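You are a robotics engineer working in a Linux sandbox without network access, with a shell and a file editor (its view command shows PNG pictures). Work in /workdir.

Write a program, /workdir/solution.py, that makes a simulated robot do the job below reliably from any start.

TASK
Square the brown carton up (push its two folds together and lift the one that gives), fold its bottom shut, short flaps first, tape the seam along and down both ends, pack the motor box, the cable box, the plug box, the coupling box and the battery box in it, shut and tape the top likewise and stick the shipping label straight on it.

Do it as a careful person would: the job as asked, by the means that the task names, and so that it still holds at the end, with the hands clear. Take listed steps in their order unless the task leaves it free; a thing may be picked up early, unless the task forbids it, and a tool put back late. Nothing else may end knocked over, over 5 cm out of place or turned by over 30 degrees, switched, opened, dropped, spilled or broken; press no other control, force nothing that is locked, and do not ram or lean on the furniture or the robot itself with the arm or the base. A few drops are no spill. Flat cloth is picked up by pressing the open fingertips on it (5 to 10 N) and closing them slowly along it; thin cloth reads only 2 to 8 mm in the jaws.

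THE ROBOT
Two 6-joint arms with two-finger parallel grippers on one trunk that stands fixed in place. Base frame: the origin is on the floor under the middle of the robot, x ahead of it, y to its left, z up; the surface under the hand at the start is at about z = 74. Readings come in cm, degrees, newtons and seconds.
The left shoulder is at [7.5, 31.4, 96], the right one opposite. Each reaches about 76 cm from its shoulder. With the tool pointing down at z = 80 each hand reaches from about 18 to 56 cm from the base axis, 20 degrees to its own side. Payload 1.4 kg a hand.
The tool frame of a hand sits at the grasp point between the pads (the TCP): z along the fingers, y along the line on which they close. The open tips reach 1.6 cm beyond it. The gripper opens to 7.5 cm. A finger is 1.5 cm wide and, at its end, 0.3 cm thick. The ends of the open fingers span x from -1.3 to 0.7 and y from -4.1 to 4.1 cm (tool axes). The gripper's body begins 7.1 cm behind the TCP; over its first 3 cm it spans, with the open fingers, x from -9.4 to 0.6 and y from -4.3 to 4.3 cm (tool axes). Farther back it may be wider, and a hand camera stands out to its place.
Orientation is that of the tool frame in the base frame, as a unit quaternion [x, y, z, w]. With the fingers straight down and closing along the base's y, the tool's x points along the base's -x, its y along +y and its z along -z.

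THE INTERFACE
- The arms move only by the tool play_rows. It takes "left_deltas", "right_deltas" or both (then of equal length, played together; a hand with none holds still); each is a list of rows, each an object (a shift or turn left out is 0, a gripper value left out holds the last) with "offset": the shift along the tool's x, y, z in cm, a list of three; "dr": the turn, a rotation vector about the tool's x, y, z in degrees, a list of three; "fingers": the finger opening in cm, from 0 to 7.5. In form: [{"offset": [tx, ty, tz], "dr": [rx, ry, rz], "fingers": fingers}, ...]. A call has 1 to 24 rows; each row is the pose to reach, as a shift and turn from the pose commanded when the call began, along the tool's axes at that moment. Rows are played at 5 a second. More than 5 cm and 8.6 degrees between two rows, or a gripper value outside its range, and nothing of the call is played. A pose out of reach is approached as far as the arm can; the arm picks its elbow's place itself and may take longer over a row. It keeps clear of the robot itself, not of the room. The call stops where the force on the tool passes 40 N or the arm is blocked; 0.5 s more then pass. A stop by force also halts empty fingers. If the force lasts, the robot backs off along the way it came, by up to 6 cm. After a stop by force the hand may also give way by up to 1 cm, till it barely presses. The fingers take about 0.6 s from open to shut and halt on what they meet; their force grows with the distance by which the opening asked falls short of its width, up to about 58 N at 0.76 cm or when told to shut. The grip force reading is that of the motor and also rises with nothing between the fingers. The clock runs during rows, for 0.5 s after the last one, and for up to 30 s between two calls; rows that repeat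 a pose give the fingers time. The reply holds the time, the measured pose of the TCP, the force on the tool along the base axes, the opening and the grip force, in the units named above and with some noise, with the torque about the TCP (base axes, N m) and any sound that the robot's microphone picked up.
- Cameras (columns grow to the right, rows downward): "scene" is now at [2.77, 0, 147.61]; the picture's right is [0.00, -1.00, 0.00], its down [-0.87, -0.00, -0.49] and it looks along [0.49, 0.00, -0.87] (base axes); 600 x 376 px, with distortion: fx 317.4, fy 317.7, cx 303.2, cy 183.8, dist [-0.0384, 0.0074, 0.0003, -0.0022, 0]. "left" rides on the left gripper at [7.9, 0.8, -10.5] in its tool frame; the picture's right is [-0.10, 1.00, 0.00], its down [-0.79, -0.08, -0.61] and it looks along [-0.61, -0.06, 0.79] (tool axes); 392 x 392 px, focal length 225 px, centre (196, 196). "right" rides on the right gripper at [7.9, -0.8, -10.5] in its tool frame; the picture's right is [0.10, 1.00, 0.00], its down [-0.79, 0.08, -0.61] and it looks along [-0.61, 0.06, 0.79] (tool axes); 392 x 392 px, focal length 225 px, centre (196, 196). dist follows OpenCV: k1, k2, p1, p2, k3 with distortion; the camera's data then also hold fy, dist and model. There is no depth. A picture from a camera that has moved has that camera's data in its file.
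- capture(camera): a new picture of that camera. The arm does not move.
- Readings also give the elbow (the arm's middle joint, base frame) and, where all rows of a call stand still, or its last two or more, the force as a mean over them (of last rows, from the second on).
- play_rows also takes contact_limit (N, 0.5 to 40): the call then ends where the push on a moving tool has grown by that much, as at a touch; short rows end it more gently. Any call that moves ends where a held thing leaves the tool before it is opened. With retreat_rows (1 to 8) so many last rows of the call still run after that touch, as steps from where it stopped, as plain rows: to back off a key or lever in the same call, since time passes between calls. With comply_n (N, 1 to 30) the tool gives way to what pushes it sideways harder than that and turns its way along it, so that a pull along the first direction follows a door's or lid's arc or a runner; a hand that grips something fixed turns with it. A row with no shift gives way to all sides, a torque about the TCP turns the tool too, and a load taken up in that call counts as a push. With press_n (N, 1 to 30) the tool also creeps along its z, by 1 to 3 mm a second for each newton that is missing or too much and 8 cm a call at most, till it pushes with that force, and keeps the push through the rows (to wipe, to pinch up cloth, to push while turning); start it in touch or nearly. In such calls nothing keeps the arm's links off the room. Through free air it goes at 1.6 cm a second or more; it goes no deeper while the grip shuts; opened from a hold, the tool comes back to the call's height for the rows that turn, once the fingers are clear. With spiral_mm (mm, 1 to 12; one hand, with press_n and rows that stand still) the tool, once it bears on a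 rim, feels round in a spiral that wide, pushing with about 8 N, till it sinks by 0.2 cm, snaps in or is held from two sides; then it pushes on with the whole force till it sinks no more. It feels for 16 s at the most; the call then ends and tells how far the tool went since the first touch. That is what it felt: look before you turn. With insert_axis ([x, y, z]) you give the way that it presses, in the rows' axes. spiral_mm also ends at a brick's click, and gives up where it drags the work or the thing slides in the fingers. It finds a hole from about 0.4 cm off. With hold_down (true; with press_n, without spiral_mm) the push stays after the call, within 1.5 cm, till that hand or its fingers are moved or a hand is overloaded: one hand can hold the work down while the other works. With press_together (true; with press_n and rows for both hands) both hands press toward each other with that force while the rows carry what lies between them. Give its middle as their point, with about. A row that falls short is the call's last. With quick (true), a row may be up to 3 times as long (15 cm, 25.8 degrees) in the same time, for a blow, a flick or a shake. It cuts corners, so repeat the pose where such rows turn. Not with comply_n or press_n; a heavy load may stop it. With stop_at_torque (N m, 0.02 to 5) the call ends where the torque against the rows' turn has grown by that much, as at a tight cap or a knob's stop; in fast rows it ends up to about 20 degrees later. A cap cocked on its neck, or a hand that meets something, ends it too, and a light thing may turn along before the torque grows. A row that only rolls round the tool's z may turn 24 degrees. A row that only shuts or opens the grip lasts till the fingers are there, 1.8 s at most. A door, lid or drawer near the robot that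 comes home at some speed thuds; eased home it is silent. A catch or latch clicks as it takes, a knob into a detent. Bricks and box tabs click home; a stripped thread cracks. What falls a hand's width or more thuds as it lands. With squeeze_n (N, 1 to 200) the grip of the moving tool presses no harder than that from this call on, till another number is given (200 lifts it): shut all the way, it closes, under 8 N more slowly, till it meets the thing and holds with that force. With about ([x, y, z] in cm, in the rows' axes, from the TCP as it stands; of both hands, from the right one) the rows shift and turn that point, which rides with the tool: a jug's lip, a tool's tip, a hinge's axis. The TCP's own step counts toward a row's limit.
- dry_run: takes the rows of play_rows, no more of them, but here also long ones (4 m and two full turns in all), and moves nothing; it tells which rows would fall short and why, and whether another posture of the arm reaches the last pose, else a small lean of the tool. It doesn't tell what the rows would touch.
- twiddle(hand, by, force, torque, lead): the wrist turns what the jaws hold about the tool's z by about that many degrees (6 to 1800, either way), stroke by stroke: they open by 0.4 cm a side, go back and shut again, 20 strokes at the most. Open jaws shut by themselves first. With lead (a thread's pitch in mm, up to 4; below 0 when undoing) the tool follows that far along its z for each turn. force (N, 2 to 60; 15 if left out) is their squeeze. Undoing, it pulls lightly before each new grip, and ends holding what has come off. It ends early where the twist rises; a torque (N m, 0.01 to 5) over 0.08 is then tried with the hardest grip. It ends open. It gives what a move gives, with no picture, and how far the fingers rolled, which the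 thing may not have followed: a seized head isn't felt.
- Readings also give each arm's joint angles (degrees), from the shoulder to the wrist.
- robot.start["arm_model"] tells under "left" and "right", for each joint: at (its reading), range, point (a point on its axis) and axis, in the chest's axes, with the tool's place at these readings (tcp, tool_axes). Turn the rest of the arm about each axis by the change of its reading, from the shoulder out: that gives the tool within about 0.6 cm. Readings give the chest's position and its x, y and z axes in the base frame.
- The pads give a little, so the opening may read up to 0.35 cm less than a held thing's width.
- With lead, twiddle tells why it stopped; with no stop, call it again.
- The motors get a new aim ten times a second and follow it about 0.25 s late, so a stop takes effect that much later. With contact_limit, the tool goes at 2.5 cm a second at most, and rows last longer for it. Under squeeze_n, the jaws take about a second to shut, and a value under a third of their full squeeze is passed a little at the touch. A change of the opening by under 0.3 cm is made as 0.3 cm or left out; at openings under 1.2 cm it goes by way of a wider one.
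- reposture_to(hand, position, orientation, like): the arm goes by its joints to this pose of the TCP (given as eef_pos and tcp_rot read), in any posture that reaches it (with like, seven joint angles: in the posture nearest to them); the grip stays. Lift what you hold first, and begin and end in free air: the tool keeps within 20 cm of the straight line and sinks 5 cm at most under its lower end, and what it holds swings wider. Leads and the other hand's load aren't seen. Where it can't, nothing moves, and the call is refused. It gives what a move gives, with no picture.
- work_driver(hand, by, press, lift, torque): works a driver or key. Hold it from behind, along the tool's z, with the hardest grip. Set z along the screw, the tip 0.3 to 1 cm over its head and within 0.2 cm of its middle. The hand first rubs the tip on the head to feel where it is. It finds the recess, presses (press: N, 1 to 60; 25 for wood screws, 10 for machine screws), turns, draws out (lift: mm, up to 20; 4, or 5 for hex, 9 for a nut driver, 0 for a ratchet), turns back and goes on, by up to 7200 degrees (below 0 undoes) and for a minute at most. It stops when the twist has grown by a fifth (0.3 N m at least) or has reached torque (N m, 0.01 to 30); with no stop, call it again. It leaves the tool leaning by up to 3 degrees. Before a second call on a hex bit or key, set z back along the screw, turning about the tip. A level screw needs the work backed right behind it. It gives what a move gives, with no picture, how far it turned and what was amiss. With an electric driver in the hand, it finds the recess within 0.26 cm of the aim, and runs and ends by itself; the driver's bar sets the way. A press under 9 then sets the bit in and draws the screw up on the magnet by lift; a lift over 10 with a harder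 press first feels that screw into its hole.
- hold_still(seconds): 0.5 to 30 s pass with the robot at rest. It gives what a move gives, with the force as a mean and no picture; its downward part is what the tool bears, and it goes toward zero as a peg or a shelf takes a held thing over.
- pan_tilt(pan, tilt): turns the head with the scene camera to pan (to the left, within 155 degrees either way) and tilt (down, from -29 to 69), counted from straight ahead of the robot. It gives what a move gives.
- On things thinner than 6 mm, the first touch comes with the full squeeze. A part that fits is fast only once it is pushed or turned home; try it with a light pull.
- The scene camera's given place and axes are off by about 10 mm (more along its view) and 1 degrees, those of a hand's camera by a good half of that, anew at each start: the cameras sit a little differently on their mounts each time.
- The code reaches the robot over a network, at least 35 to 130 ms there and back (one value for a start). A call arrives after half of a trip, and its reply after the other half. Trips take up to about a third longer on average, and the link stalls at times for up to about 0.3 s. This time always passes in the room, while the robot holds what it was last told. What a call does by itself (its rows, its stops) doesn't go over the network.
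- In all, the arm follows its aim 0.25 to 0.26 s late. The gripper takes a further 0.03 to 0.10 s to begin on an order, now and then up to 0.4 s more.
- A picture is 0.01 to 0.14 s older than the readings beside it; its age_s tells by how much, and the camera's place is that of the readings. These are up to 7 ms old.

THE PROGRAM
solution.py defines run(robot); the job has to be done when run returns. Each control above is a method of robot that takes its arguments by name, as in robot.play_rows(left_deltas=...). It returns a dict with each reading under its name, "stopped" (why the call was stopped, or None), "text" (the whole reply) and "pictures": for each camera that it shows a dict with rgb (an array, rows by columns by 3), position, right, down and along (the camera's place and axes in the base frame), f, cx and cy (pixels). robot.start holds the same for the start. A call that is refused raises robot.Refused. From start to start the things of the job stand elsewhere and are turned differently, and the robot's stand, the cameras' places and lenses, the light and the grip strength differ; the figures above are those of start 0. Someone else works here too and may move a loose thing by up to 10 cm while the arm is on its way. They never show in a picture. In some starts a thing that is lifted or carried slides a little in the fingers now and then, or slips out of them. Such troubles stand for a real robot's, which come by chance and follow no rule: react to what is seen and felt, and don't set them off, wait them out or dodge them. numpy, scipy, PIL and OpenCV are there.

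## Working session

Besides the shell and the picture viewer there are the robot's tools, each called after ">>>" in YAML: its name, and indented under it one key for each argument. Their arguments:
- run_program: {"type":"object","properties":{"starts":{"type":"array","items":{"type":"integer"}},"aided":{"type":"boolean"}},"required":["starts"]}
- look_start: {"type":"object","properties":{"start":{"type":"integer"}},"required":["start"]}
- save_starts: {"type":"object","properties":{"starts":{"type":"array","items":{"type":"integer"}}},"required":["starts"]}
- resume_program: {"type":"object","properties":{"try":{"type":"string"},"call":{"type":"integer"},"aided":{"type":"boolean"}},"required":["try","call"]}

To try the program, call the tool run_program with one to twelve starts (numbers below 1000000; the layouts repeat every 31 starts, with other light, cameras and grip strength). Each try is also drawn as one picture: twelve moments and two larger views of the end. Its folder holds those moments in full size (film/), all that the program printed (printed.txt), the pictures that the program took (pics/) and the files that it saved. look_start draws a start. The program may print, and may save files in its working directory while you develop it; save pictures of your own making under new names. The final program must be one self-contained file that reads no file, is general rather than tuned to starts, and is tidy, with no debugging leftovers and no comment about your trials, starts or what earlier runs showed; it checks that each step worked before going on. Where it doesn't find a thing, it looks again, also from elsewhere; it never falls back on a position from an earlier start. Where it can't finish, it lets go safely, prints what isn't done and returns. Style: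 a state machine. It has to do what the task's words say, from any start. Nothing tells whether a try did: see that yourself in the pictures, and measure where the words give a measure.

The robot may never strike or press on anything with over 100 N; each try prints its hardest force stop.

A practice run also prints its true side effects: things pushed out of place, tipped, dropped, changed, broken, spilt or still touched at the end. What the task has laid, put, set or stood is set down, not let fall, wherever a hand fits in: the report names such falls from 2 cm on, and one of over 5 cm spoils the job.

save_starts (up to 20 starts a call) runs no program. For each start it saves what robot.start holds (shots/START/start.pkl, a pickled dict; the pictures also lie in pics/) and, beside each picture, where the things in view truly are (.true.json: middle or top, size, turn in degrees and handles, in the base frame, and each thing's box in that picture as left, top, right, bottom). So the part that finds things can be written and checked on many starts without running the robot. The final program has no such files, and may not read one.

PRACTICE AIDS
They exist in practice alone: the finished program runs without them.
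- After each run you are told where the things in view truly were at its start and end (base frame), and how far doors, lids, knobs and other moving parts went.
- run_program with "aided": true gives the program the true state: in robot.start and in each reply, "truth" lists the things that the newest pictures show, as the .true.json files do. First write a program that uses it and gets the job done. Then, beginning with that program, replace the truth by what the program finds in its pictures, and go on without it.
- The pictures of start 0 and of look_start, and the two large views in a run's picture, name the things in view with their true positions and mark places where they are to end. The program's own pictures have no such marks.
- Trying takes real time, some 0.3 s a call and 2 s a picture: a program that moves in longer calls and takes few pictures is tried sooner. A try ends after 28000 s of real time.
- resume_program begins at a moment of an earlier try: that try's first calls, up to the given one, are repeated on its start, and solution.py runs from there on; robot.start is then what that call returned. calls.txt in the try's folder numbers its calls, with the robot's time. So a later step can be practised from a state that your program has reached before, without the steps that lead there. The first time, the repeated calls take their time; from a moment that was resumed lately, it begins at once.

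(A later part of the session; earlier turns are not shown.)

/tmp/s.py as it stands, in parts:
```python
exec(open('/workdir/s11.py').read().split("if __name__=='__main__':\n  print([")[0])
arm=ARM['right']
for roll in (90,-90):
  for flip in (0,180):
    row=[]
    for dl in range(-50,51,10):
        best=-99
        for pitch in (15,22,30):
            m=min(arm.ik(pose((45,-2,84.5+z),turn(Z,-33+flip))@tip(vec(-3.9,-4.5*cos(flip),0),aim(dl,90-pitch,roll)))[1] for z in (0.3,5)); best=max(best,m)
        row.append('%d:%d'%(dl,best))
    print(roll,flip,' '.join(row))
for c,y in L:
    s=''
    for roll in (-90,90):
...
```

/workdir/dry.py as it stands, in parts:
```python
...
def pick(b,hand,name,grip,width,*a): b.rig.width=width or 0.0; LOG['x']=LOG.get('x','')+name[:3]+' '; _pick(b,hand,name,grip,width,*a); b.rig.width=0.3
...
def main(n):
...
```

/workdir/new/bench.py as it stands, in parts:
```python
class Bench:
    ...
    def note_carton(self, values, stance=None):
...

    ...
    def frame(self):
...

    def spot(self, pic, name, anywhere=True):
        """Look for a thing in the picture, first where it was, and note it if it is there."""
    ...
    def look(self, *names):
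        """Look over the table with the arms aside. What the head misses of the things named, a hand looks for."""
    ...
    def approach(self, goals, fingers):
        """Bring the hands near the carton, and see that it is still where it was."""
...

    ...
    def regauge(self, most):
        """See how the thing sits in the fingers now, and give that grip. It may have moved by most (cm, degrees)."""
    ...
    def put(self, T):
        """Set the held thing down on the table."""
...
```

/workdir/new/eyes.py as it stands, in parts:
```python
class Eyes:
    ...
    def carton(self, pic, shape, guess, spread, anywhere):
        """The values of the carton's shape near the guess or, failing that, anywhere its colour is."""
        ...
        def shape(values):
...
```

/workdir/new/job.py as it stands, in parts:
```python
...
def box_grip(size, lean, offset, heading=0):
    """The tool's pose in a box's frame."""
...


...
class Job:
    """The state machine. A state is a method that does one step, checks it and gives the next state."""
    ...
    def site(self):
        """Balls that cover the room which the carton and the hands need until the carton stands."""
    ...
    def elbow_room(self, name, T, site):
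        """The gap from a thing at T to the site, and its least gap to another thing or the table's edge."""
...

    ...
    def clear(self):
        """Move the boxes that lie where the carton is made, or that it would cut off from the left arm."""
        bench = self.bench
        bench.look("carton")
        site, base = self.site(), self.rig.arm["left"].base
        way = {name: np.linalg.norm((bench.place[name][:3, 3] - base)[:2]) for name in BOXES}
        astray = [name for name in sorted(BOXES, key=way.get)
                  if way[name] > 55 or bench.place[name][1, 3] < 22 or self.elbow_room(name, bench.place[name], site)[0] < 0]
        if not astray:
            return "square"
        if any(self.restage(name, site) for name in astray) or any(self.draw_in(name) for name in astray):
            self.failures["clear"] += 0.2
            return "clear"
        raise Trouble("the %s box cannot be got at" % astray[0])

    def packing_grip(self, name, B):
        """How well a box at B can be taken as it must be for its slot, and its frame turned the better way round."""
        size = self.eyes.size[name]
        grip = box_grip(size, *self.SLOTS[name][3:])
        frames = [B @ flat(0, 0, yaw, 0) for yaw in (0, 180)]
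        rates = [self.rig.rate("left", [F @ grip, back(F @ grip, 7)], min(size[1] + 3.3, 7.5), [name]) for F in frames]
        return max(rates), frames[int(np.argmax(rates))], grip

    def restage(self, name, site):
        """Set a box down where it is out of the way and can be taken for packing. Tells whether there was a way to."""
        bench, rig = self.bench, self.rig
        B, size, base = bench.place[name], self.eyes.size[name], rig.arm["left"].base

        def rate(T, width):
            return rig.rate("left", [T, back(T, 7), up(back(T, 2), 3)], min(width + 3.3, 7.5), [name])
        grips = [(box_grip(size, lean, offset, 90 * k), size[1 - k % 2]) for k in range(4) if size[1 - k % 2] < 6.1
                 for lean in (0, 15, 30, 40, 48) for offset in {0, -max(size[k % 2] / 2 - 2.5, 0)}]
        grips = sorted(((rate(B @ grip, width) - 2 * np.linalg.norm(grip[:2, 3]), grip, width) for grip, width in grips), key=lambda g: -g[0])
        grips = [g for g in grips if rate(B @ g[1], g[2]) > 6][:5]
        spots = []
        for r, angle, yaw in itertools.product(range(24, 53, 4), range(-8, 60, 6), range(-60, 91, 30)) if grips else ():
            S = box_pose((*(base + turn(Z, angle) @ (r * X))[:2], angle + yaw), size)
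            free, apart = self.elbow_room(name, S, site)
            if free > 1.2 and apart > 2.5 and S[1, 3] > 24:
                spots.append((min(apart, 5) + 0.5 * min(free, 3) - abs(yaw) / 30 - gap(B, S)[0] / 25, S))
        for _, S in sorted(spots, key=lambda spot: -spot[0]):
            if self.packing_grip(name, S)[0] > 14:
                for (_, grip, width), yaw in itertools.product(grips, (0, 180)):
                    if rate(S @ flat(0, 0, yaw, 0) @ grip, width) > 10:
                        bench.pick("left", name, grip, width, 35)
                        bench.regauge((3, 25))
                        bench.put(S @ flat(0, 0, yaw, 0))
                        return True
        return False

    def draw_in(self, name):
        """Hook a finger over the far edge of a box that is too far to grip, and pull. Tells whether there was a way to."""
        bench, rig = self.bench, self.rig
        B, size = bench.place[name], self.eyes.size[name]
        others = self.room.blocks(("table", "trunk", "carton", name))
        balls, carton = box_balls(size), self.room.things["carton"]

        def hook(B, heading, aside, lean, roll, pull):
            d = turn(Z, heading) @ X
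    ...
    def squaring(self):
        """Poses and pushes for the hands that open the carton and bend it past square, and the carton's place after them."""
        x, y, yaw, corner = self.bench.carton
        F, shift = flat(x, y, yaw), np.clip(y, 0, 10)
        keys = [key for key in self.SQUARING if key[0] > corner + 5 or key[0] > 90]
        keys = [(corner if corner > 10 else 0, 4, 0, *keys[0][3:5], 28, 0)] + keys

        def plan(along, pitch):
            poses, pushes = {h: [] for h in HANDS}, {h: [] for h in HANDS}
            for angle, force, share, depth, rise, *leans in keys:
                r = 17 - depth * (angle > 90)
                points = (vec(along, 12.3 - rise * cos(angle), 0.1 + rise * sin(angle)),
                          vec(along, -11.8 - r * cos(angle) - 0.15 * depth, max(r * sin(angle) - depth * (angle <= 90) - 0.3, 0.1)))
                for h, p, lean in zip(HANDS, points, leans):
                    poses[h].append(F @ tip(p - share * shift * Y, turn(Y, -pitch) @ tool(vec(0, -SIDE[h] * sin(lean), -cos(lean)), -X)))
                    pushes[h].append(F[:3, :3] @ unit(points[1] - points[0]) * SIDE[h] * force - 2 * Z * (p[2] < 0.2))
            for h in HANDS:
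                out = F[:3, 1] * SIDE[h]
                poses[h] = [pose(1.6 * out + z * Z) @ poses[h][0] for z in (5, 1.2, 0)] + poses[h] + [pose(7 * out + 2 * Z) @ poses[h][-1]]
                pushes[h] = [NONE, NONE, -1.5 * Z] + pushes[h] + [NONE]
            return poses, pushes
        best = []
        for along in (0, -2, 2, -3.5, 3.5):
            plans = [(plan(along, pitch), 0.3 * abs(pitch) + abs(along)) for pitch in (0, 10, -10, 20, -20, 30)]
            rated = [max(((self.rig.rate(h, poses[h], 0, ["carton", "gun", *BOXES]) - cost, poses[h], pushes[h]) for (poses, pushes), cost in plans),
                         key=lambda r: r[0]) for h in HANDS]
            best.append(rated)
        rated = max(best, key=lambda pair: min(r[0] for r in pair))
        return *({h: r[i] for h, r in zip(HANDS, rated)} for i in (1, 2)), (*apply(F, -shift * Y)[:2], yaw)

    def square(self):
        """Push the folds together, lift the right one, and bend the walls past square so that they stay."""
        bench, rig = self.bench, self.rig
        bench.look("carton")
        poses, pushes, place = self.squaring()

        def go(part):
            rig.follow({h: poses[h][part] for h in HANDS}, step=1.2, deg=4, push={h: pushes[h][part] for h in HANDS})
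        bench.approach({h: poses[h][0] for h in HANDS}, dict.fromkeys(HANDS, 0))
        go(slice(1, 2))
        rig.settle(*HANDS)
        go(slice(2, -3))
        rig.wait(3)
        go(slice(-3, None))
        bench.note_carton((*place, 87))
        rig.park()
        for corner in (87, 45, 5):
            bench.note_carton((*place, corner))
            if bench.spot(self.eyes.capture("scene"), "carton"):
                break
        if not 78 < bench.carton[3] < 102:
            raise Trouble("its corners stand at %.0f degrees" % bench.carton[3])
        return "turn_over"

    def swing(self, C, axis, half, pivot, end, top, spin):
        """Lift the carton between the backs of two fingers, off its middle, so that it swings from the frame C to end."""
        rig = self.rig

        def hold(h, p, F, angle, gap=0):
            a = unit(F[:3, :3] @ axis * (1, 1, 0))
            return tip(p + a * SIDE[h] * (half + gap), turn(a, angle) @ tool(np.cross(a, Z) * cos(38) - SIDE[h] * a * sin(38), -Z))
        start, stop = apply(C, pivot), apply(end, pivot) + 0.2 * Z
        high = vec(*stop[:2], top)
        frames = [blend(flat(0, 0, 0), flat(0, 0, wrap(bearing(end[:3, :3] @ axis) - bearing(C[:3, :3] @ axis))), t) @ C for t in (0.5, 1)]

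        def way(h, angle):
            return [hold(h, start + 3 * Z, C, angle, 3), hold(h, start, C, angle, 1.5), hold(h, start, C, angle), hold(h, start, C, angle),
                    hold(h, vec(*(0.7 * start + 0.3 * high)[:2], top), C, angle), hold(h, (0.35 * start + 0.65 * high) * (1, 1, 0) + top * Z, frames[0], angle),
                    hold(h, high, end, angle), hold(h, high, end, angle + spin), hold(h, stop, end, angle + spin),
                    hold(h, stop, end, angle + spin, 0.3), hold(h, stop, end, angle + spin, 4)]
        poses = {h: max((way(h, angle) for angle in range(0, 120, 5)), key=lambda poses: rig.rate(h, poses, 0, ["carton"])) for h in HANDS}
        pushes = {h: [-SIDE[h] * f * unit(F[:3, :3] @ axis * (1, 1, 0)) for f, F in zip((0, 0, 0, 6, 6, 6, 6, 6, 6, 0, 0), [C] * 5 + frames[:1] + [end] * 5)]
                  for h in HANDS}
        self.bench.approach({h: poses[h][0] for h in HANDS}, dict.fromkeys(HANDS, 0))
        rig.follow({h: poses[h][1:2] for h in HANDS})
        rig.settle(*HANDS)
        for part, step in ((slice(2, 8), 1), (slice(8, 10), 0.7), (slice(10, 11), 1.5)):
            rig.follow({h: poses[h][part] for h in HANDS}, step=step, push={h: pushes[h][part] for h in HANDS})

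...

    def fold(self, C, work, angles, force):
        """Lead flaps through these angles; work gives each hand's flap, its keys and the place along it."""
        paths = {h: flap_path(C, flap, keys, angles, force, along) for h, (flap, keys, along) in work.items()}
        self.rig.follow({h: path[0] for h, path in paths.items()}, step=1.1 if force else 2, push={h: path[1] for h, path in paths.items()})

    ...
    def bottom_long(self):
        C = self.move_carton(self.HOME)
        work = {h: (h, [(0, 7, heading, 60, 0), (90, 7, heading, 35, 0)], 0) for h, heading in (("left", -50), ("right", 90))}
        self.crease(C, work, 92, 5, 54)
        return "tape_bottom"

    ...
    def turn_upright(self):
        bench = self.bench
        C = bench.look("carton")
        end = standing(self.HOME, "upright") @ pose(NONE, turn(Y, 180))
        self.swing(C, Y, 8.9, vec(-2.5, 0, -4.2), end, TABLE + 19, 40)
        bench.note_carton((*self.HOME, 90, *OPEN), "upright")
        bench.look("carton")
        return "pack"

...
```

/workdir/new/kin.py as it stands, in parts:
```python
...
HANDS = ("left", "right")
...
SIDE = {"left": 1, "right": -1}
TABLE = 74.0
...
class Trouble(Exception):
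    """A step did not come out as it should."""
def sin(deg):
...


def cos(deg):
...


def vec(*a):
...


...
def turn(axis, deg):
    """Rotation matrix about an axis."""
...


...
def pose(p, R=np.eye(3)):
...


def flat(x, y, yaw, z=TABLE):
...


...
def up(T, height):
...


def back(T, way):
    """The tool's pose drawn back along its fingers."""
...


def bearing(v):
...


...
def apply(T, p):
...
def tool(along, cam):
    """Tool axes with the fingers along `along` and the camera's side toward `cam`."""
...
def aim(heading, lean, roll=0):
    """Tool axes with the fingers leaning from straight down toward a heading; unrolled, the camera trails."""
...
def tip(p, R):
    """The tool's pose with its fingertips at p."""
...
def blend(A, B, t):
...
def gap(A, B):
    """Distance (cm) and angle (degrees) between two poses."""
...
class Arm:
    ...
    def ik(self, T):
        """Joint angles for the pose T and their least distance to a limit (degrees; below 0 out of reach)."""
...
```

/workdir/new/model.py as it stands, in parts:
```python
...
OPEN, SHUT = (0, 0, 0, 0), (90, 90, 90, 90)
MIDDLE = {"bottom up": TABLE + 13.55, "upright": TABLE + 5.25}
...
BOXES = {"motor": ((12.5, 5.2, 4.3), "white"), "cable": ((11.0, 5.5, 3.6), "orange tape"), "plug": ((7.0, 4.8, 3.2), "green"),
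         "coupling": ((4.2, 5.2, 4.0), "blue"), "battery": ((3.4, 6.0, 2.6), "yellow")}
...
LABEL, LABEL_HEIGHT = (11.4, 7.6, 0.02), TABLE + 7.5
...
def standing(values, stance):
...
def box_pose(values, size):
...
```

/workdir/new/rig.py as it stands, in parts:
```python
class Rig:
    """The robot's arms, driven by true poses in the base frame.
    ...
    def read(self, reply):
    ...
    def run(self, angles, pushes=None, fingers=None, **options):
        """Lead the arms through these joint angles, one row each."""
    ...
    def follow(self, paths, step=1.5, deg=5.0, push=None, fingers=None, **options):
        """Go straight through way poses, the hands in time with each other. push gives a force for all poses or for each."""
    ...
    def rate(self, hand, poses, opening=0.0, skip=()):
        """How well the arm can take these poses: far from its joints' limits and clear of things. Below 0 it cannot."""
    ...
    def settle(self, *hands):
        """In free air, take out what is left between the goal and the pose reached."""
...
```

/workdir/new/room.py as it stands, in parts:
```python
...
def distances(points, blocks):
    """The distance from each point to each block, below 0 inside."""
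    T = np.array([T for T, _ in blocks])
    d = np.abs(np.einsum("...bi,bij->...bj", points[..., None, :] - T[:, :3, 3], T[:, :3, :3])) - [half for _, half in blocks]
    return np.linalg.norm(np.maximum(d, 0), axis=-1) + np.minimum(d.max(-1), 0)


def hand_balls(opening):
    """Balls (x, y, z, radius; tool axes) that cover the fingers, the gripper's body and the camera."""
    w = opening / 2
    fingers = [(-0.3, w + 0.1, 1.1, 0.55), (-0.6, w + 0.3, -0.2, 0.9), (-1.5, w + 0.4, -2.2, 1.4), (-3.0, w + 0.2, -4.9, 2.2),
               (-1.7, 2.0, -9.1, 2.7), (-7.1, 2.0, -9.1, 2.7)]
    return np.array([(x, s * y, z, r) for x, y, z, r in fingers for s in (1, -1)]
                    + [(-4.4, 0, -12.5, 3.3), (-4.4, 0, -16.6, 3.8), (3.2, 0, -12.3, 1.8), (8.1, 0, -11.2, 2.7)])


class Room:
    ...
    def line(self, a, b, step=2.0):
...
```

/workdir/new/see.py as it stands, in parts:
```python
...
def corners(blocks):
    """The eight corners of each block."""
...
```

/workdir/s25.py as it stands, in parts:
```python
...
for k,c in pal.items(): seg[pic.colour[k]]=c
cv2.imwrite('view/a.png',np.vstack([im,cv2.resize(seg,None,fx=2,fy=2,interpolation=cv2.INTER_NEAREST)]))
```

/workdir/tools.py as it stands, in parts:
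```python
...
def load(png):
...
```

```bash
cd /workdir && cat > s27.py <<'EOF'
from nt import *
st=pickle.load(open('shots/17/start.pkl','rb'))
class R: start=st
rig=Rig(R); A=rig.arm['right']
def grip(h,roll,lean=68): return tip((-3.9,0,-0.6),aim(h,lean,roll))
H=range(-40,45,10)
print('rel      ',*['%4d'%h for h in H])
for roll in (-90,90):
  for x,y,a in ((75,-43,25),(61,-44,34),(72,-35,35),(69,-42,15),(64,-33,0),(67,-37,-30),(70,-45,-20),(76,-23,-4),(61,-25,35),(77,-45,-30)):
    L=flat(x,y,a,LABEL_HEIGHT); print(roll,(x,y,a),*['%4d'%max(-99,rig.rate('right',[L@pose((-w,0,0.8*r))@grip(h,roll) for w,r in ((5,1),(0,0),(2,2),(8,8))])) for h in H])
  for cx,cy,yaw in ((43,0,-33),(46,-3,-33),(43,0,-20),(43,0,-5),(46,-3,-5),(43,0,10)):
    top=flat(cx,cy,yaw,84.5)
    for y in (-4.5,4.5): print('   lay',roll,(cx,cy,yaw),y,*['%4d'%max(-99,rig.rate('right',[top@tip((x,y,z),aim(h-2,72,roll)) for x,z in ((-3,9),(-3,4.5),(-3.9,0.8),(-9,1.5),(-9,4))])) for h in H])
EOF
python3 s27.py; python3 -c "
import cProfile,pstats,sys
sys.argv=['x']
from dry import *
cProfile.run('main(17)','/tmp/p'); pstats.Stats('/tmp/p').sort_stats('cumtime').print_stats(22)" | cut -c1-150 | tail -26
```

```text
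rel        -40  -30  -20  -10    0   10   20   30   40
-90 (75, -43, 25)   32   32   29   22   13  -99  -99  -99  -99
-90 (61, -44, 34)   31   24   15  -99  -99  -99  -99  -99  -99
-90 (72, -35, 35)   32   32   26   18  -99  -99  -99  -99  -99
-90 (69, -42, 15)   32   32   32   30   22   13  -99  -99  -99
-90 (64, -33, 0)   32   32   32   32   31   31   27   19  -99
-90 (67, -37, -30)  -99   32   32   32   32   32   32   32   32
-90 (70, -45, -20)   32   32   32   32   32   32   32   29   22
-90 (76, -23, -4)  -99   32   32   32   32   32   32   31   25
-90 (61, -25, 35)   31   28   29   25   15  -99  -99  -99  -99
-90 (77, -45, -30)  -99  -99  -99   32   32   32   32   32   30
   lay -90 (43, 0, -33) -4.5  -99  -99  -99  -99  -99   -5   -6   -7   -7
   lay -90 (43, 0, -33) 4.5  -99  -99  -99  -99  -99  -99   28   25   22
   lay -90 (46, -3, -33) -4.5  -99  -99  -99  -99  -99   27   19   -2   -4
   lay -90 (46, -3, -33) 4.5  -99  -99  -99  -99  -99   28   29   32   32
   lay -90 (43, 0, -20) -4.5  -99  -99  -99  -99   -5   -7   -7   -7   -7
   lay -90 (43, 0, -20) 4.5  -99  -99  -99  -99   17   17   -3   -5   -5
   lay -90 (43, 0, -5) -4.5  -99  -99   -2   -5   -7   -7   -7   -7   -7
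   lay -90 (43, 0, -5) 4.5  -99  -99  -99   -2   -6   -7   -7   -7   -6
   lay -90 (46, -3, -5) -4.5  -99   24   28   25   20   -2   -3   -2    5
   lay -90 (46, -3, -5) 4.5  -99  -99   26   27   24   20    0   20   24
   lay -90 (43, 0, 10) -4.5   19   19   -3   -6   -7   -7   -6   -3  -99
   lay -90 (43, 0, 10) 4.5  -99   -3   -6   -7   -7   -7   -7   -7   -3
90 (75, -43, 25)   32   32   32   32   32  -99  -99  -99  -99
90 (61, -44, 34)   32   32   32   32   32   32  -99  -99  -99
90 (72, -35, 35)   32   32   32   32   32   23  -99  -99  -99
90 (69, -42, 15)   32   32   32   32   32   32   32   20  -99
90 (64, -33, 0)   16   25   32   31   32   32   32   32   32
90 (67, -37, -30)  -99  -99  -99   15   24   31   32   32   32
90 (70, -45, -20)  -99   16   25   32   32   32   32   32   32
90 (76, -23, -4)  -99   14   23   30   32   32   32   32   32
90 (61, -25, 35)   28   31   32   32   32   32   32   32  -99
90 (77, -45, -30)  -99  -99   14   23   30   32   32   32   32
   lay 90 (43, 0, -33) -4.5  -99  -99  -99  -99  -99  -99  -99  -99  -99
   lay 90 (43, 0, -33) 4.5  -99  -99  -99  -99  -99  -99  -99  -99  -99
   lay 90 (46, -3, -33) -4.5  -99  -99  -99  -99  -99  -99  -99  -99   -2
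   lay 90 (46, -3, -33) 4.5  -99  -99  -99  -99  -99  -99  -99  -99   16
   lay 90 (43, 0, -20) -4.5  -99  -99  -99  -99  -99  -99  -99   -7   -6
   lay 90 (43, 0, -20) 4.5  -99  -99  -99  -99  -99  -99  -99   -1   16
   lay 90 (43, 0, -5) -4.5  -99  -99  -99  -99  -99  -99   -6   -2  -99
   lay 90 (43, 0, -5) 4.5  -99  -99  -99  -99  -99  -99   -4   16   15
   lay 90 (46, -3, -5) -4.5  -99  -99  -99  -99  -99    0   10    3    4
   lay 90 (46, -3, -5) 4.5  -99  -99  -99  -99  -99    3   18   22   21
   lay 90 (43, 0, 10) -4.5  -99  -99  -99  -99   -5    0  -99  -99   11
   lay 90 (43, 0, 10) 4.5  -99  -99  -99  -99  -99   -5   -4   -5   -3

   ncalls  tottime  percall  cumtime  percall filename:lineno(function)
        1    0.000    0.000   74.533   74.533 {built-in method builtins.exec}
        1    0.000    0.000   74.533   74.533 <string>:1(<module>)
        1    0.001    0.001   74.533   74.533 /workdir/dry.py:35(main)
       66    0.003    0.000   64.167    0.972 rig:148(travel)
     6514    3.334    0.001   62.661    0.010 room:54(gaps)
       82    0.003    0.000   61.454    0.749 room:66(way)
     5210    0.958    0.000   60.273    0.012 room:72(clear)
    10808    5.560    0.001   51.426    0.005 room:8(distances)
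       35    0.000    0.000   41.952    1.199 /workdir/dry.py:24(park)
       35    0.001    0.000   41.952    1.199 rig:204(park)
       32    0.322    0.010   41.342    1.292 room:81(search)
        1    0.000    0.000   38.996   38.996 job:523(label)
    19768   33.168    0.002   33.168    0.002 {built-in method numpy._core._multiarray_umath.c_einsum}
       82    0.146    0.002   18.491    0.226 room:104(shorten)
       31    0.000    0.000   16.596    0.535 rig:194(reach)
   131304   15.867    0.000   15.867    0.000 {method 'reduce' of 'numpy.ufunc' objects}
       18    0.000    0.000   15.209    0.845 bench:64(approach)
        5    0.002    0.000    9.553    1.911 job:441(pack)
        2    0.001    0.000    8.327    4.163 job:365(tape)
    10875    0.042    0.000    8.324    0.001 {method 'max' of 'numpy.ndarray' objects}
```

```bash
cd /workdir && python3 - <<'EOF'
s=open('new/room.py').read()
a=s.index('    T = np.array([T for T, _ in blocks])\n    d = np.abs'); b=s.index('\n\ndef hand_balls')
s=s[:a]+'''    T = np.array([T for T, _ in blocks])
    axes, middles = T[:, :3, :3].transpose(2, 1, 0), np.einsum("bi,bij->jb", T[:, :3, 3], T[:, :3, :3])
    p = np.reshape(points, (-1, 3))
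    x, y, z = (np.abs(p @ axes[i] - middles[i]) - np.array([half[i] for _, half in blocks]) for i in range(3))
    outside = np.sqrt(np.maximum(x, 0) ** 2 + np.maximum(y, 0) ** 2 + np.maximum(z, 0) ** 2)
    return (outside + np.minimum(np.maximum(np.maximum(x, y), z), 0)).reshape(*np.shape(points)[:-1], -1)
'''+s[b:]
open('new/room.py','w').write(s)
EOF
cat > s27.py <<'EOF'
from nt import *
st=pickle.load(open('shots/17/start.pkl','rb'))
class R: start=st
rig=Rig(R); A=rig.arm['right']; print(A.lo,A.hi)
def grip(h,roll,lean=68): return tip((-3.9,0,-0.6),aim(h,lean,roll))
for x,y,a in ((61,-44,34),(72,-35,35)):
  L=flat(x,y,a,LABEL_HEIGHT)
  for lean in (55,62,68,76):
    for roll in (-90,-75,-60):
      print((x,y,a),lean,roll,*['%4d'%max(-99,rig.rate('right',[L@pose((-w,0,0.8*r))@grip(h,roll,lean) for w,r in ((5,1),(0,0),(2,2),(8,8))])) for h in (-10,0,10,20)],A.ik(L@pose((-5,0,1))@grip(10,roll,lean))[0].round())
for cx,cy,yaw in ((43,0,-33),(45,-1,-33)):
  top=flat(cx,cy,yaw,84.5)
  for lean in (60,66,72,80):
    for roll in (-90,-75,-105):
      print('lay',(cx,cy,yaw),lean,roll,*['%4d'%max(-99,min(A.ik(top@tip((x,-4.5,z),aim(h-2,lean,roll)))[1] for x,z in ((-3,9),(-3,4.5),(-3.9,0.8),(-9,1.5),(-9,4)))) for h in (-20,-10,0,10,20)],A.ik(top@tip((-9,-4.5,1.5),aim(-12,lean,roll)))[0].round())
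EOF
python3 s27.py; grep -rl "" runs/*/pics/*.png 2>/dev/null | head -1; ls view | head -50
```

```text
[-148.  -88.    2.  -88.    2. -118.] [173. 118. 175.  88. 178. 118.]
(61, -44, 34) 55 -90  -99  -99  -99  -99 [ -38.   46.   93.   29.   36. -166.]
(61, -44, 34) 55 -75  -99  -99  -99  -99 [ -37.   45.   92.   30.   36. -150.]
(61, -44, 34) 55 -60   24  -99  -99  -99 [ -36.   45.   91.   31.   36. -134.]
(61, -44, 34) 62 -90  -99  -99  -99  -99 [ -39.   48.   94.   25.   29. -166.]
(61, -44, 34) 62 -75   12  -99  -99  -99 [ -39.   47.   94.   25.   29. -150.]
(61, -44, 34) 62 -60   28  -99  -99  -99 [ -38.   47.   93.   26.   29. -134.]
(61, -44, 34) 68 -90  -99  -99  -99  -99 [ -40.   51.   95.   21.   23. -165.]
(61, -44, 34) 68 -75   17  -99  -99  -99 [ -40.   49.   95.   21.   23. -149.]
(61, -44, 34) 68 -60   32   13  -99  -99 [ -39.   49.   94.   22.   23. -133.]
(61, -44, 34) 76 -90   12  -99  -99  -99 [ -41.   54.   97.   12.   15. -162.]
(61, -44, 34) 76 -75   27  -99  -99  -99 [ -41.   52.   97.   12.   15. -146.]
(61, -44, 34) 76 -60   32   22  -99  -99 [ -41.   51.   96.   13.   15. -130.]
(72, -35, 35) 55 -90  -99  -99  -99  -99 [ -21.   54.   81.   16.   41. -143.]
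(72, -35, 35) 55 -75   26   13  -99  -99 [ -21.   53.   79.   17.   42. -127.]
(72, -35, 35) 55 -60   32   29   14  -99 [ -20.   54.   77.   19.   42. -111.]
(72, -35, 35) 62 -90   14  -99  -99  -99 [ -23.   54.   85.    5.   35. -139.]
(72, -35, 35) 62 -75   29   18  -99  -99 [ -22.   54.   84.    6.   35. -123.]
(72, -35, 35) 62 -60   32   32   17  -99 [ -22.   54.   82.    8.   36. -108.]
(72, -35, 35) 68 -90   18  -99  -99  -99 [ -24.   56.   89.   -7.   30. -134.]
(72, -35, 35) 68 -75   32   23  -99  -99 [ -23.   55.   88.   -6.   31. -118.]
(72, -35, 35) 68 -60   32   32   22  -99 [ -23.   55.   86.   -4.   31. -103.]
(72, -35, 35) 76 -90   25   17  -99  -99 [ -24.   60.   92.  -27.   25. -123.]
(72, -35, 35) 76 -75   32   32   17  -99 [ -24.   58.   92.  -25.   25. -108.]
(72, -35, 35) 76 -60   32   32   32  -99 [-24.  57.  91. -23.  25. -92.]
lay (43, 0, -33) 60 -90  -49  -28    0   22   28 [ 67.  78.  27. 109. 143.  40.]
lay (43, 0, -33) 60 -75  -44  -25    0   22   28 [ 67.  74.  32. 107. 143.  54.]
lay (43, 0, -33) 60 -105  -50  -28    0   22   28 [ 68.  79.  26. 109. 143.  26.]
lay (43, 0, -33) 66 -90  -64  -35   -7   18   22 [ 68.  87.  14. 121. 147.  47.]
lay (43, 0, -33) 66 -75  -59  -36   -7   18   22 [ 68.  86.  14. 122. 147.  61.]
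lay (43, 0, -33) 66 -105  -65  -35   -6   18   22 [ 69.  88.  14. 121. 147.  33.]
lay (43, 0, -33) 72 -90  -79  -42  -17   12   16 [ 69.  90.  14. 128. 150.  55.]
lay (43, 0, -33) 72 -75  -74  -43  -17   12   16 [ 69.  89.  14. 129. 150.  70.]
lay (43, 0, -33) 72 -105  -80  -42  -17   12   16 [ 70.  91.  14. 127. 150.  41.]
lay (43, 0, -33) 80 -90  -99  -54  -41   -5    8 [ 70.  94.  14. 139. 153.  69.]
lay (43, 0, -33) 80 -75  -94  -54  -40   -5    8 [ 70.  93.  14. 140. 153.  84.]
lay (43, 0, -33) 80 -105  -99  -55  -40   -4    8 [ 70.  95.  14. 138. 153.  55.]
lay (45, -1, -33) 60 -90  -46  -20    5   28   28 [ 65.  74.  34. 103. 145.  36.]
lay (45, -1, -33) 60 -75  -44  -18    5   28   28 [ 64.  71.  37. 102. 145.  50.]
lay (45, -1, -33) 60 -105  -46  -19    5   28   28 [ 66.  76.  33. 103. 144.  22.]
lay (45, -1, -33) 66 -90  -60  -33    0   22   22 [ 66.  86.  14. 118. 149.  43.]
lay (45, -1, -33) 66 -75  -56  -33    0   22   22 [ 65.  82.  20. 116. 149.  57.]
lay (45, -1, -33) 66 -105  -61  -32    0   22   22 [ 66.  88.  14. 118. 148.  29.]
lay (45, -1, -33) 72 -90  -75  -40  -10   16   16 [ 67.  89.  14. 125. 152.  52.]
lay (45, -1, -33) 72 -75  -71  -40  -10   16   16 [ 66.  88.  14. 126. 152.  67.]
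lay (45, -1, -33) 72 -105  -76  -39   -9   16   16 [ 67.  91.  14. 125. 152.  38.]
lay (45, -1, -33) 80 -90  -96  -51  -32    8    8 [ 67.  94.  14. 137. 156.  67.]
lay (45, -1, -33) 80 -75  -91  -52  -31    8    8 [ 67.  93.  14. 138. 156.  82.]
lay (45, -1, -33) 80 -105  -97  -51  -31    8    8 [ 67.  95.  14. 136. 155.  52.]
runs/002_start1/pics/000_left.png
a.png
b.png
```

```bash
cd /workdir && python3 - <<'EOF'
s=open('new/job.py').read()
def rep(a,b,new):
    global s
    i=s.index(a); j=s.index(b,i); s=s[:i]+new+s[j:]
rep('    def swing(','    def fold(','''    def clamping(self, half, stations):
        """Poses and pushes that lead the carton between the backs of two fingers, and how well the arms can take them.

        A station gives the point midway between the fingers, the bearing of the left one from there, and their spin about that line."""
        first, last = stations[0], stations[-1]
        keys = ([(first[0] + 3 * Z, *first[1:], 3, 0), (*first, 1.5, 0), (*first, 0, 0)] + [(*station, 0, 1) for station in stations]
                + [(*last, 0.3, 0), (*last, 4, 0)])
        squeeze = 10 if self.packed else 6

        def way(h, angle):
            poses, pushes = [], []
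            for p, heading, spin, clear, share in keys:
                a = turn(Z, heading) @ X
                R = turn(a, angle + spin) @ tool(np.cross(a, Z) * cos(38) - SIDE[h] * a * sin(38), -Z)
                poses.append(tip(p + SIDE[h] * a * (half + clear), R))
                pushes.append(-SIDE[h] * a * squeeze * share)
            return self.rig.rate(h, poses, 0, ["carton", *self.packed]), poses, pushes
        ways = {h: max((way(h, angle) for angle in range(0, 120, 5)), key=lambda w: w[0]) for h in HANDS}
        return min(w[0] for w in ways.values()), ways

    def clamp(self, ways):
        rig = self.rig
        self.bench.approach({h: ways[h][1][0] for h in HANDS}, dict.fromkeys(HANDS, 0))
        rig.follow({h: ways[h][1][1:2] for h in HANDS})
        rig.settle(*HANDS)
        for part, step in ((slice(2, -3), 1), (slice(-3, -1), 0.7), (slice(-1, None), 1.5)):
            rig.follow({h: ways[h][1][part] for h in HANDS}, step=step, deg=4, push={h: ways[h][2][part] for h in HANDS})

    def swing(self, half, start, stop, top, spin):
        """Lift the carton off its middle, so that its weight swings it over. start and stop give the point held and the left finger's bearing."""
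        def station(t, spin=0):
            return vec(*(start[0] * (1 - t) + stop[0] * t)[:2], top), start[1] * (1 - t) + stop[1] * t, spin
        self.clamp(self.clamping(half, [(*start, 0), station(0.3), station(0.65), station(1), station(1, spin), (*stop, spin)])[1])

    def move_carton(self, place):
        """Bring the standing carton to its place, and give its frame."""
        bench = self.bench
        for _ in range(4):
            C, D = bench.look("carton"), standing(place, bench.stance)
            if np.all(np.array(gap(C, D)) < (1.5, 5)):
                return C
            frames = [C] + [up(blend(C, D, t), 0.4) for t in np.linspace(0, 1, 5)] + [D]
            plans = [self.clamping(half, [(apply(F, 2 * Z), bearing(F[:3, 0]) + side, 0) for F in frames]) for half, side in ((8.9, 90), (12.3, 180))]
            self.clamp(max(plans, key=lambda plan: plan[0])[1])
            bench.note_carton((*place, *bench.carton[3:]))
        raise Trouble("the carton does not come to its place")

    def turn_over(self):
        bench = self.bench
        C = bench.look("carton")
        self.swing(12.3, (apply(C, -3.2 * Z), bearing(C[:3, 0])), (vec(*self.ACROSS[:2], MIDDLE["bottom up"] + 3.3), 90), TABLE + 21.5, 18)
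        bench.note_carton((*self.ACROSS, 90, *OPEN), "bottom up")
        bench.look("carton")
        return "bottom_short"

''')
rep('        end = standing(self.HOME, "upright")','        bench.note_carton((*self.HOME, 90, *OPEN), "upright")','''        D = standing(self.HOME, "upright")
        self.swing(8.9, (apply(C, (-2.5, 0, -4.2)), bearing(C[:3, 1])), (apply(D, (2.5, 0, 4.45)), bearing(D[:3, 1])), TABLE + 19, 40)
''')
s=s.replace('(90, 7, heading, 35, 0)], 0) for h, heading in (("left", -50)','(90, 7, heading, 42, 0)], 0) for h, heading in (("left", -50)')
# squaring: search the shift too
s=s.replace("        F, shift = flat(x, y, yaw), np.clip(y, 0, 10)\n","        F = flat(x, y, yaw)\n").replace("def plan(along, pitch):","def plan(along, shift, pitch):")
rep("        best = []\n        for along in","    def square(",'''        options = []
        for along, shift in itertools.product((0, -3, 3), (0, 5, 10)):
            plans = [(*plan(along, shift, pitch), 0.3 * abs(pitch)) for pitch in (0, 10, -10, 20, -20, 30)]
            rated = {h: max(((self.rig.rate(h, poses[h], 0, ["carton", "gun", *BOXES]) - cost, poses[h], pushes[h]) for poses, pushes, cost in plans),
                            key=lambda r: r[0]) for h in HANDS}
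            place = apply(F, -shift * Y)
            options.append((min(r[0] for r in rated.values()) - abs(along) - 0.5 * abs(place[1]), rated, (*place[:2], yaw)))
        _, rated, place = max(options, key=lambda option: option[0])
        return {h: rated[h][1] for h in HANDS}, {h: rated[h][2] for h in HANDS}, place

''')
rep("    def packing_grip(","    def draw_in(",'''    def packing_grip(self, name, B):
        """How well a box at B can be taken as it must be for its slot when its turn comes, and its frame the better way round."""
        size, gone = self.eyes.size[name], list(BOXES)[:list(BOXES).index(name) + 1]
        grip = box_grip(size, *self.SLOTS[name][3:])
        frames = [B @ flat(0, 0, yaw, 0) for yaw in (0, 180)]
        rates = [self.rig.rate("left", [F @ grip, back(F @ grip, 7)], min(size[1] + 3.3, 7.5), gone) for F in frames]
        return max(rates), frames[int(np.argmax(rates))], grip

    def rate_grip(self, name, B, grip, width):
        T = B @ grip
        return self.rig.rate("left", [T, back(T, 7), up(back(T, 2), 3)], min(width + 3.3, 7.5), [name])

    def grips(self, name):
        """The grips with which a box can be taken where it lies, each with its width, the best first."""
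        size = self.eyes.size[name]
        grips = [(box_grip(size, lean, offset, 90 * k), size[1 - k % 2]) for k in range(4) if size[1 - k % 2] < 6.1
                 for lean in (-30, -15, 0, 15, 30, 40, 48) for offset in {0, -max(size[k % 2] / 2 - 2.5, 0)}]
        rated = [(self.rate_grip(name, self.bench.place[name], *grip), grip) for grip in grips]
        return [grip for rate, grip in sorted(rated, key=lambda r: 2 * np.linalg.norm(r[1][0][:2, 3]) - r[0]) if rate > 5]

    def restage(self, name, site):
        """Set a box down where it is out of the way and can be taken for packing. Tells whether there was a way to."""
        bench, base = self.bench, self.rig.arm["left"].base
        grips, spots = self.grips(name)[:6], []
        for r, angle, yaw in itertools.product(range(21, 55, 3), range(-8, 66, 6), range(-60, 91, 30)) if grips else ():
            S = box_pose((*(base + turn(Z, angle) @ (r * X))[:2], angle + yaw), self.eyes.size[name])
            free, apart = self.elbow_room(name, S, site)
            if free > 1.2 and apart > 1.5 and S[1, 3] > 24:
                rate = self.packing_grip(name, S)[0]
                spots.append((min(rate, 20) / 3 + min(apart, 5) + 0.5 * min(free, 3) - abs(yaw) / 45 - gap(bench.place[name], S)[0] / 25, rate, S))
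        for _, rate, S in sorted(spots, key=lambda spot: -spot[0]):
            for (grip, width), yaw in itertools.product(grips, (0, 180)) if rate > 8 else ():
                if self.rate_grip(name, S @ flat(0, 0, yaw, 0), grip, width) > 8:
                    bench.pick("left", name, grip, width, 35)
                    bench.regauge((3, 25))
                    bench.put(S @ flat(0, 0, yaw, 0))
                    return True
        return False

''')
s=s.replace('any(self.draw_in(name) for name in astray):','any(self.draw_in(name) for name in astray if way[name] > 45):')
open('new/job.py','w').write(s)
EOF
cat > s27.py <<'EOF'
from nt import *
st=pickle.load(open('shots/17/start.pkl','rb'))
class R: start=st
rig=Rig(R); A=rig.arm['right']
def grip(h,roll,lean=68): return tip((-3.9,0,-0.6),aim(h,lean,roll))
H=(-10,0,10)
FE=[flat(x,y,a,LABEL_HEIGHT) for x in (60,69,77) for y in (-23,-46) for a in (-35,-20,0,20,38)]
pk=np.array([[[rig.rate('right',[L@pose((-w,0,0.8*r))@grip(h,roll) for w,r in ((5,1),(0,0),(2,2),(8,8))]) for h in H] for roll in (-90,90)] for L in FE])
print(pk.max((1,2)).round())
res=[]
for cx in (43,46,49,52):
 for cy in (-3,0,3,6):
  for yaw in (-5,5,15,25,35):
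    top=flat(cx,cy,yaw,84.5)
    for y in (-4.5,4.5):
      lay=np.array([[rig.rate('right',[top@tip((x,y,z),aim(h-2,72,roll)) for x,z in ((-3,9),(-3,4.5),(-3.9,0.8),(-9,1.5),(-9,4))]) for h in H] for roll in (-90,90)])
      res.append((np.sort(np.minimum(pk,lay).max((1,2)))[1],lay[:,1].min(),cx,cy,yaw,y,lay.round().tolist()))
for r in sorted(res,key=lambda r:-r[0]-r[1])[:14]: print(r)
EOF
python3 s27.py; (python3 dry.py 7 8 9 11 > /tmp/d1 2>&1 &  python3 dry.py 12 14 15 > /tmp/d2 2>&1; wait); cat /tmp/d1 /tmp/d2
```

```text
[  32.   32.   32.   32.   32.   32.   32.   32.   32.   32.   32.   32.   32.   32.   32.   32.   32.   32.   32.   32.   32.   32.   32.   32.   32.   32.   32.   32.
   32. -102.]
(np.float64(32.0), np.int64(32), 52, 6, 35, -4.5, [[32, 32, 32], [32, 32, 32]])
(np.float64(31.839529676912875), np.float64(32.0), 52, 6, 35, 4.5, [[32.0, 32.0, 32.0], [32.0, 32.0, 32.0]])
(np.float64(30.894906992911203), np.float64(31.53213100888044), 52, 6, 25, -4.5, [[32.0, 32.0, 32.0], [31.0, 32.0, 32.0]])
(np.float64(30.763815532014092), np.float64(30.008450455148193), 52, 3, 35, 4.5, [[32.0, 32.0, 31.0], [32.0, 30.0, 32.0]])
(np.float64(29.827595142344336), np.float64(30.40566820308794), 52, 3, 35, -4.5, [[32.0, 30.0, 30.0], [30.0, 32.0, 32.0]])
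(np.float64(29.613179732779614), np.float64(28.567941254242527), 52, 3, 25, -4.5, [[32.0, 32.0, 30.0], [31.0, 29.0, 30.0]])
(np.float64(26.031309608769263), np.float64(32.0), 52, 3, 25, 4.5, [[32.0, 32.0, 32.0], [26.0, 32.0, 32.0]])
(np.float64(27.663803448311725), np.float64(29.764223085801902), 52, 0, 25, 4.5, [[32.0, 31.0, 31.0], [28.0, 30.0, 29.0]])
(np.float64(28.37423096347942), np.float64(28.95976487265969), 49, 6, 35, -4.5, [[32.0, 30.0, 28.0], [29.0, 29.0, 32.0]])
(np.float64(28.344827360983558), np.float64(27.880993414224918), 49, 6, 25, -4.5, [[32.0, 32.0, 30.0], [29.0, 28.0, 28.0]])
(np.float64(24.505164112675345), np.float64(31.040416616211132), 52, 6, 25, 4.5, [[32.0, 32.0, 32.0], [25.0, 31.0, 32.0]])
(np.float64(27.728152170713003), np.float64(27.559944465893267), 52, 0, 35, -4.5, [[30.0, 28.0, 28.0], [28.0, 31.0, 32.0]])
(np.float64(24.469414108926273), np.float64(30.787794358426908), 52, 3, 15, -4.5, [[32.0, 32.0, 32.0], [24.0, 31.0, 28.0]])
(np.float64(27.104114359853725), np.float64(26.978024570855325), 52, 0, 35, 4.5, [[31.0, 28.0, 27.0], [28.0, 27.0, 30.0]])
7 193s cpu 6  | bat hook-plu hook-plu hook-cou cou   FAIL bottom_long: the right hand cannot reach [ 42. -16.  94.]
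8 89s cpu 4  | mot plu hook-cab   FAIL clear: the cable box cannot be got at
9 181s cpu 5 turn_over(m5 c0.5 a23.9) | cou cab bat   FAIL bottom_long: the right hand cannot reach [ 42. -16.  94.]
11 118s cpu 4  | cou plu bat hook-cab   FAIL clear: the cable box cannot be got at
12 181s cpu 6 square(m1 c2.3 a18.9) | mot bat plu   FAIL bottom_long: the right hand cannot reach [ 42. -16.  94.]
14 68s cpu 2  | cou hook-plu   FAIL clear: the plug box cannot be got at
15 152s cpu 4 turn_over(m19 c0.5 a23.9) | cab plu   FAIL bottom_long: the right hand cannot reach [ 42. -16.  94.]
```

```bash
cd /workdir && cat > s28.py <<'EOF'
from nt import *
st=pickle.load(open('shots/17/start.pkl','rb'))
class R: start=st
rig=Rig(R)
def P(h,p,heading,ang,half,clear=0):
    a=turn(Z,heading)@X; return tip(p+SIDE[h]*a*(half+clear),turn(a,ang)@tool(np.cross(a,Z)*cos(38)-SIDE[h]*a*sin(38),-Z))
A=range(-20,150,10)
print(' '*34,*['%4d'%a for a in A])
for z in (89.5,86):
  for half,hd in ((12.3,90),(12.3,120),(12.3,147),(8.9,0),(8.9,57)):
    for h in HANDS: print('%5.1f %4.1f %4d %-6s'%(z,half,hd,h),' '*11,*['%4d'%max(-99,rig.rate(h,[P(h,vec(43,0,z),hd,a,half,c) for c in (0,3)])) for a in A])
for p,hd in (((43,0,81),57),((48,3,81),115)):
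    for h in HANDS: print('%5.1f %4.1f %4d %-6s'%(p[2],8.9,hd,h),' '*11,*['%4d'%max(-99,rig.rate(h,[P(h,vec(*p),hd,a,8.9,c) for c in (0,3)])) for a in A])
EOF
python3 s28.py
cat > plot.py <<'EOF'
from dry import *
import dry
def draw(j,im=None):
    S=7; im=np.full((75*S,130*S,3),255,np.uint8); px=lambda p:(int((65-p[1])*S),int((90-p[0])*S))
    for b in j.site():
        if b[2]-b[3]<78.5: cv2.circle(im,px(b),int(b[3]*S),(230,230,200),-1)
    for n,bl in j.room.things.items():
        if n!='table':
            for c in corners(bl) if bl else (): cv2.polylines(im,[cv2.convexHull(np.array([px(p) for p in c]))],True,(0,0,0),1)
            if n in BOXES: cv2.putText(im,n[:3],px(bl[0][0][:3,3]),0,0.5,(0,0,255))
    cv2.circle(im,px((6,30)),55*S,(0,200,0)); return im
ims=[]; _i=Job.__init__
def init(j,r): _i(j,r); dry.J=j
Job.__init__=init; Job.square=lambda j:'done'
for n in sys.argv[1:]: main(int(n)); ims.append(draw(dry.J)[:,:95*7])
cv2.imwrite('view/a.png',np.vstack([np.hstack(ims[i:i+2]) for i in range(0,len(ims),2)]))
EOF
python3 plot.py 7 8 11 14
```

```text
                                    -20  -10    0   10   20   30   40   50   60   70   80   90  100  110  120  130  140
 89.5 12.3   90 left                -99  -99  -99   21   31   32   32   32   32   32   32   32   29   14  -99  -99  -99
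 89.5 12.3   90 right               -99  -99  -99   21   31   32   32   32   32   32   32   32   29   14  -99  -99  -99
 89.5 12.3  120 left                -99  -99  -99   12   11   13   17   29   32   32   32   32   32   32   32   32   32
 89.5 12.3  120 right               -99  -99   20   32   32   32   32   32   32   20  -99  -99  -99  -99  -99  -99  -99
 89.5 12.3  147 left                -99  -99  -99  -14  -17  -19  -12   20   32   32   32   32   32   32   32   28   23
 89.5 12.3  147 right               -99  -99  -99   16  -99  -99  -99  -99  -99  -99  -99  -99  -99  -99  -99  -99  -99
 89.5  8.9    0 left                -99  -99  -99  -99  -99  -99  -99  -99  -99  -99  -99  -99  -99  -99  -99  -99  -99
 89.5  8.9    0 right               -99  -99  -99  -99  -99  -99  -99  -99  -99  -99  -99  -99  -99  -99  -99  -99  -99
 89.5  8.9   57 left                -99  -99   20   32   32   32   32   32   32   22  -99  -99  -99  -99  -99  -99  -99
 89.5  8.9   57 right               -99  -99  -99   22   25   27   29   32   32   32   32   32   32   32   32   32   32
 86.0 12.3   90 left                -99  -99  -99  -99   29   32   32   32   32   32   32   32   32   21  -99  -99  -99
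 86.0 12.3   90 right               -99  -99  -99  -99   29   32   32   32   32   32   32   32   32   21  -99  -99  -99
 86.0 12.3  120 left                -99  -99  -99  -99    8    9   12   19   28   32   32   32   32   32   32   32   32
 86.0 12.3  120 right               -99  -99    7   32   32   32   32   32   32   28  -99  -99  -99  -99  -99  -99  -99
 86.0 12.3  147 left                -99  -99  -99  -15  -17  -19  -19  -19   -6   25   32   32   31   31   30   28   23
 86.0 12.3  147 right               -99  -99  -99   17  -99  -99  -99  -99  -99  -99  -99  -99  -99  -99  -99  -99  -99
 86.0  8.9    0 left                -99  -99  -99  -99  -99  -99  -99  -99  -99  -99  -99  -99  -99  -99  -99  -99  -99
 86.0  8.9    0 right               -99  -99  -99  -99  -99  -99  -99  -99  -99  -99  -99  -99  -99  -99  -99  -99  -99
 86.0  8.9   57 left                -99  -99    7   32   32   32   32   32   32   30  -99  -99  -99  -99  -99  -99  -99
 86.0  8.9   57 right               -99  -99  -99  -99   23   24   26   30   32   32   32   32   32   32   32   32   32
 81.0  8.9   57 left                -99  -99  -99  -13    0   32   32   32   32   32   13  -99  -99  -99  -99  -99  -99
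 81.0  8.9   57 right               -99  -99  -99  -99   -6   22   24   28   32   32   32   32   32   32   32   32   32
 81.0  8.9  115 left                -99  -99  -99  -99  -99   29   32   32   32   32   32   32   32   32   32   32   24
 81.0  8.9  115 right               -99  -99  -99  -13    0   32   32   32   32   32  -99  -99  -99  -99  -99  -99  -99
7 118s cpu 4  | bat hook-plu hook-plu hook-cou cou  
8 89s cpu 4  | mot plu hook-cab   FAIL clear: the cable box cannot be got at
11 118s cpu 5  | cou plu bat hook-cab   FAIL clear: the cable box cannot be got at
14 68s cpu 2  | cou hook-plu   FAIL clear: the plug box cannot be got at
```

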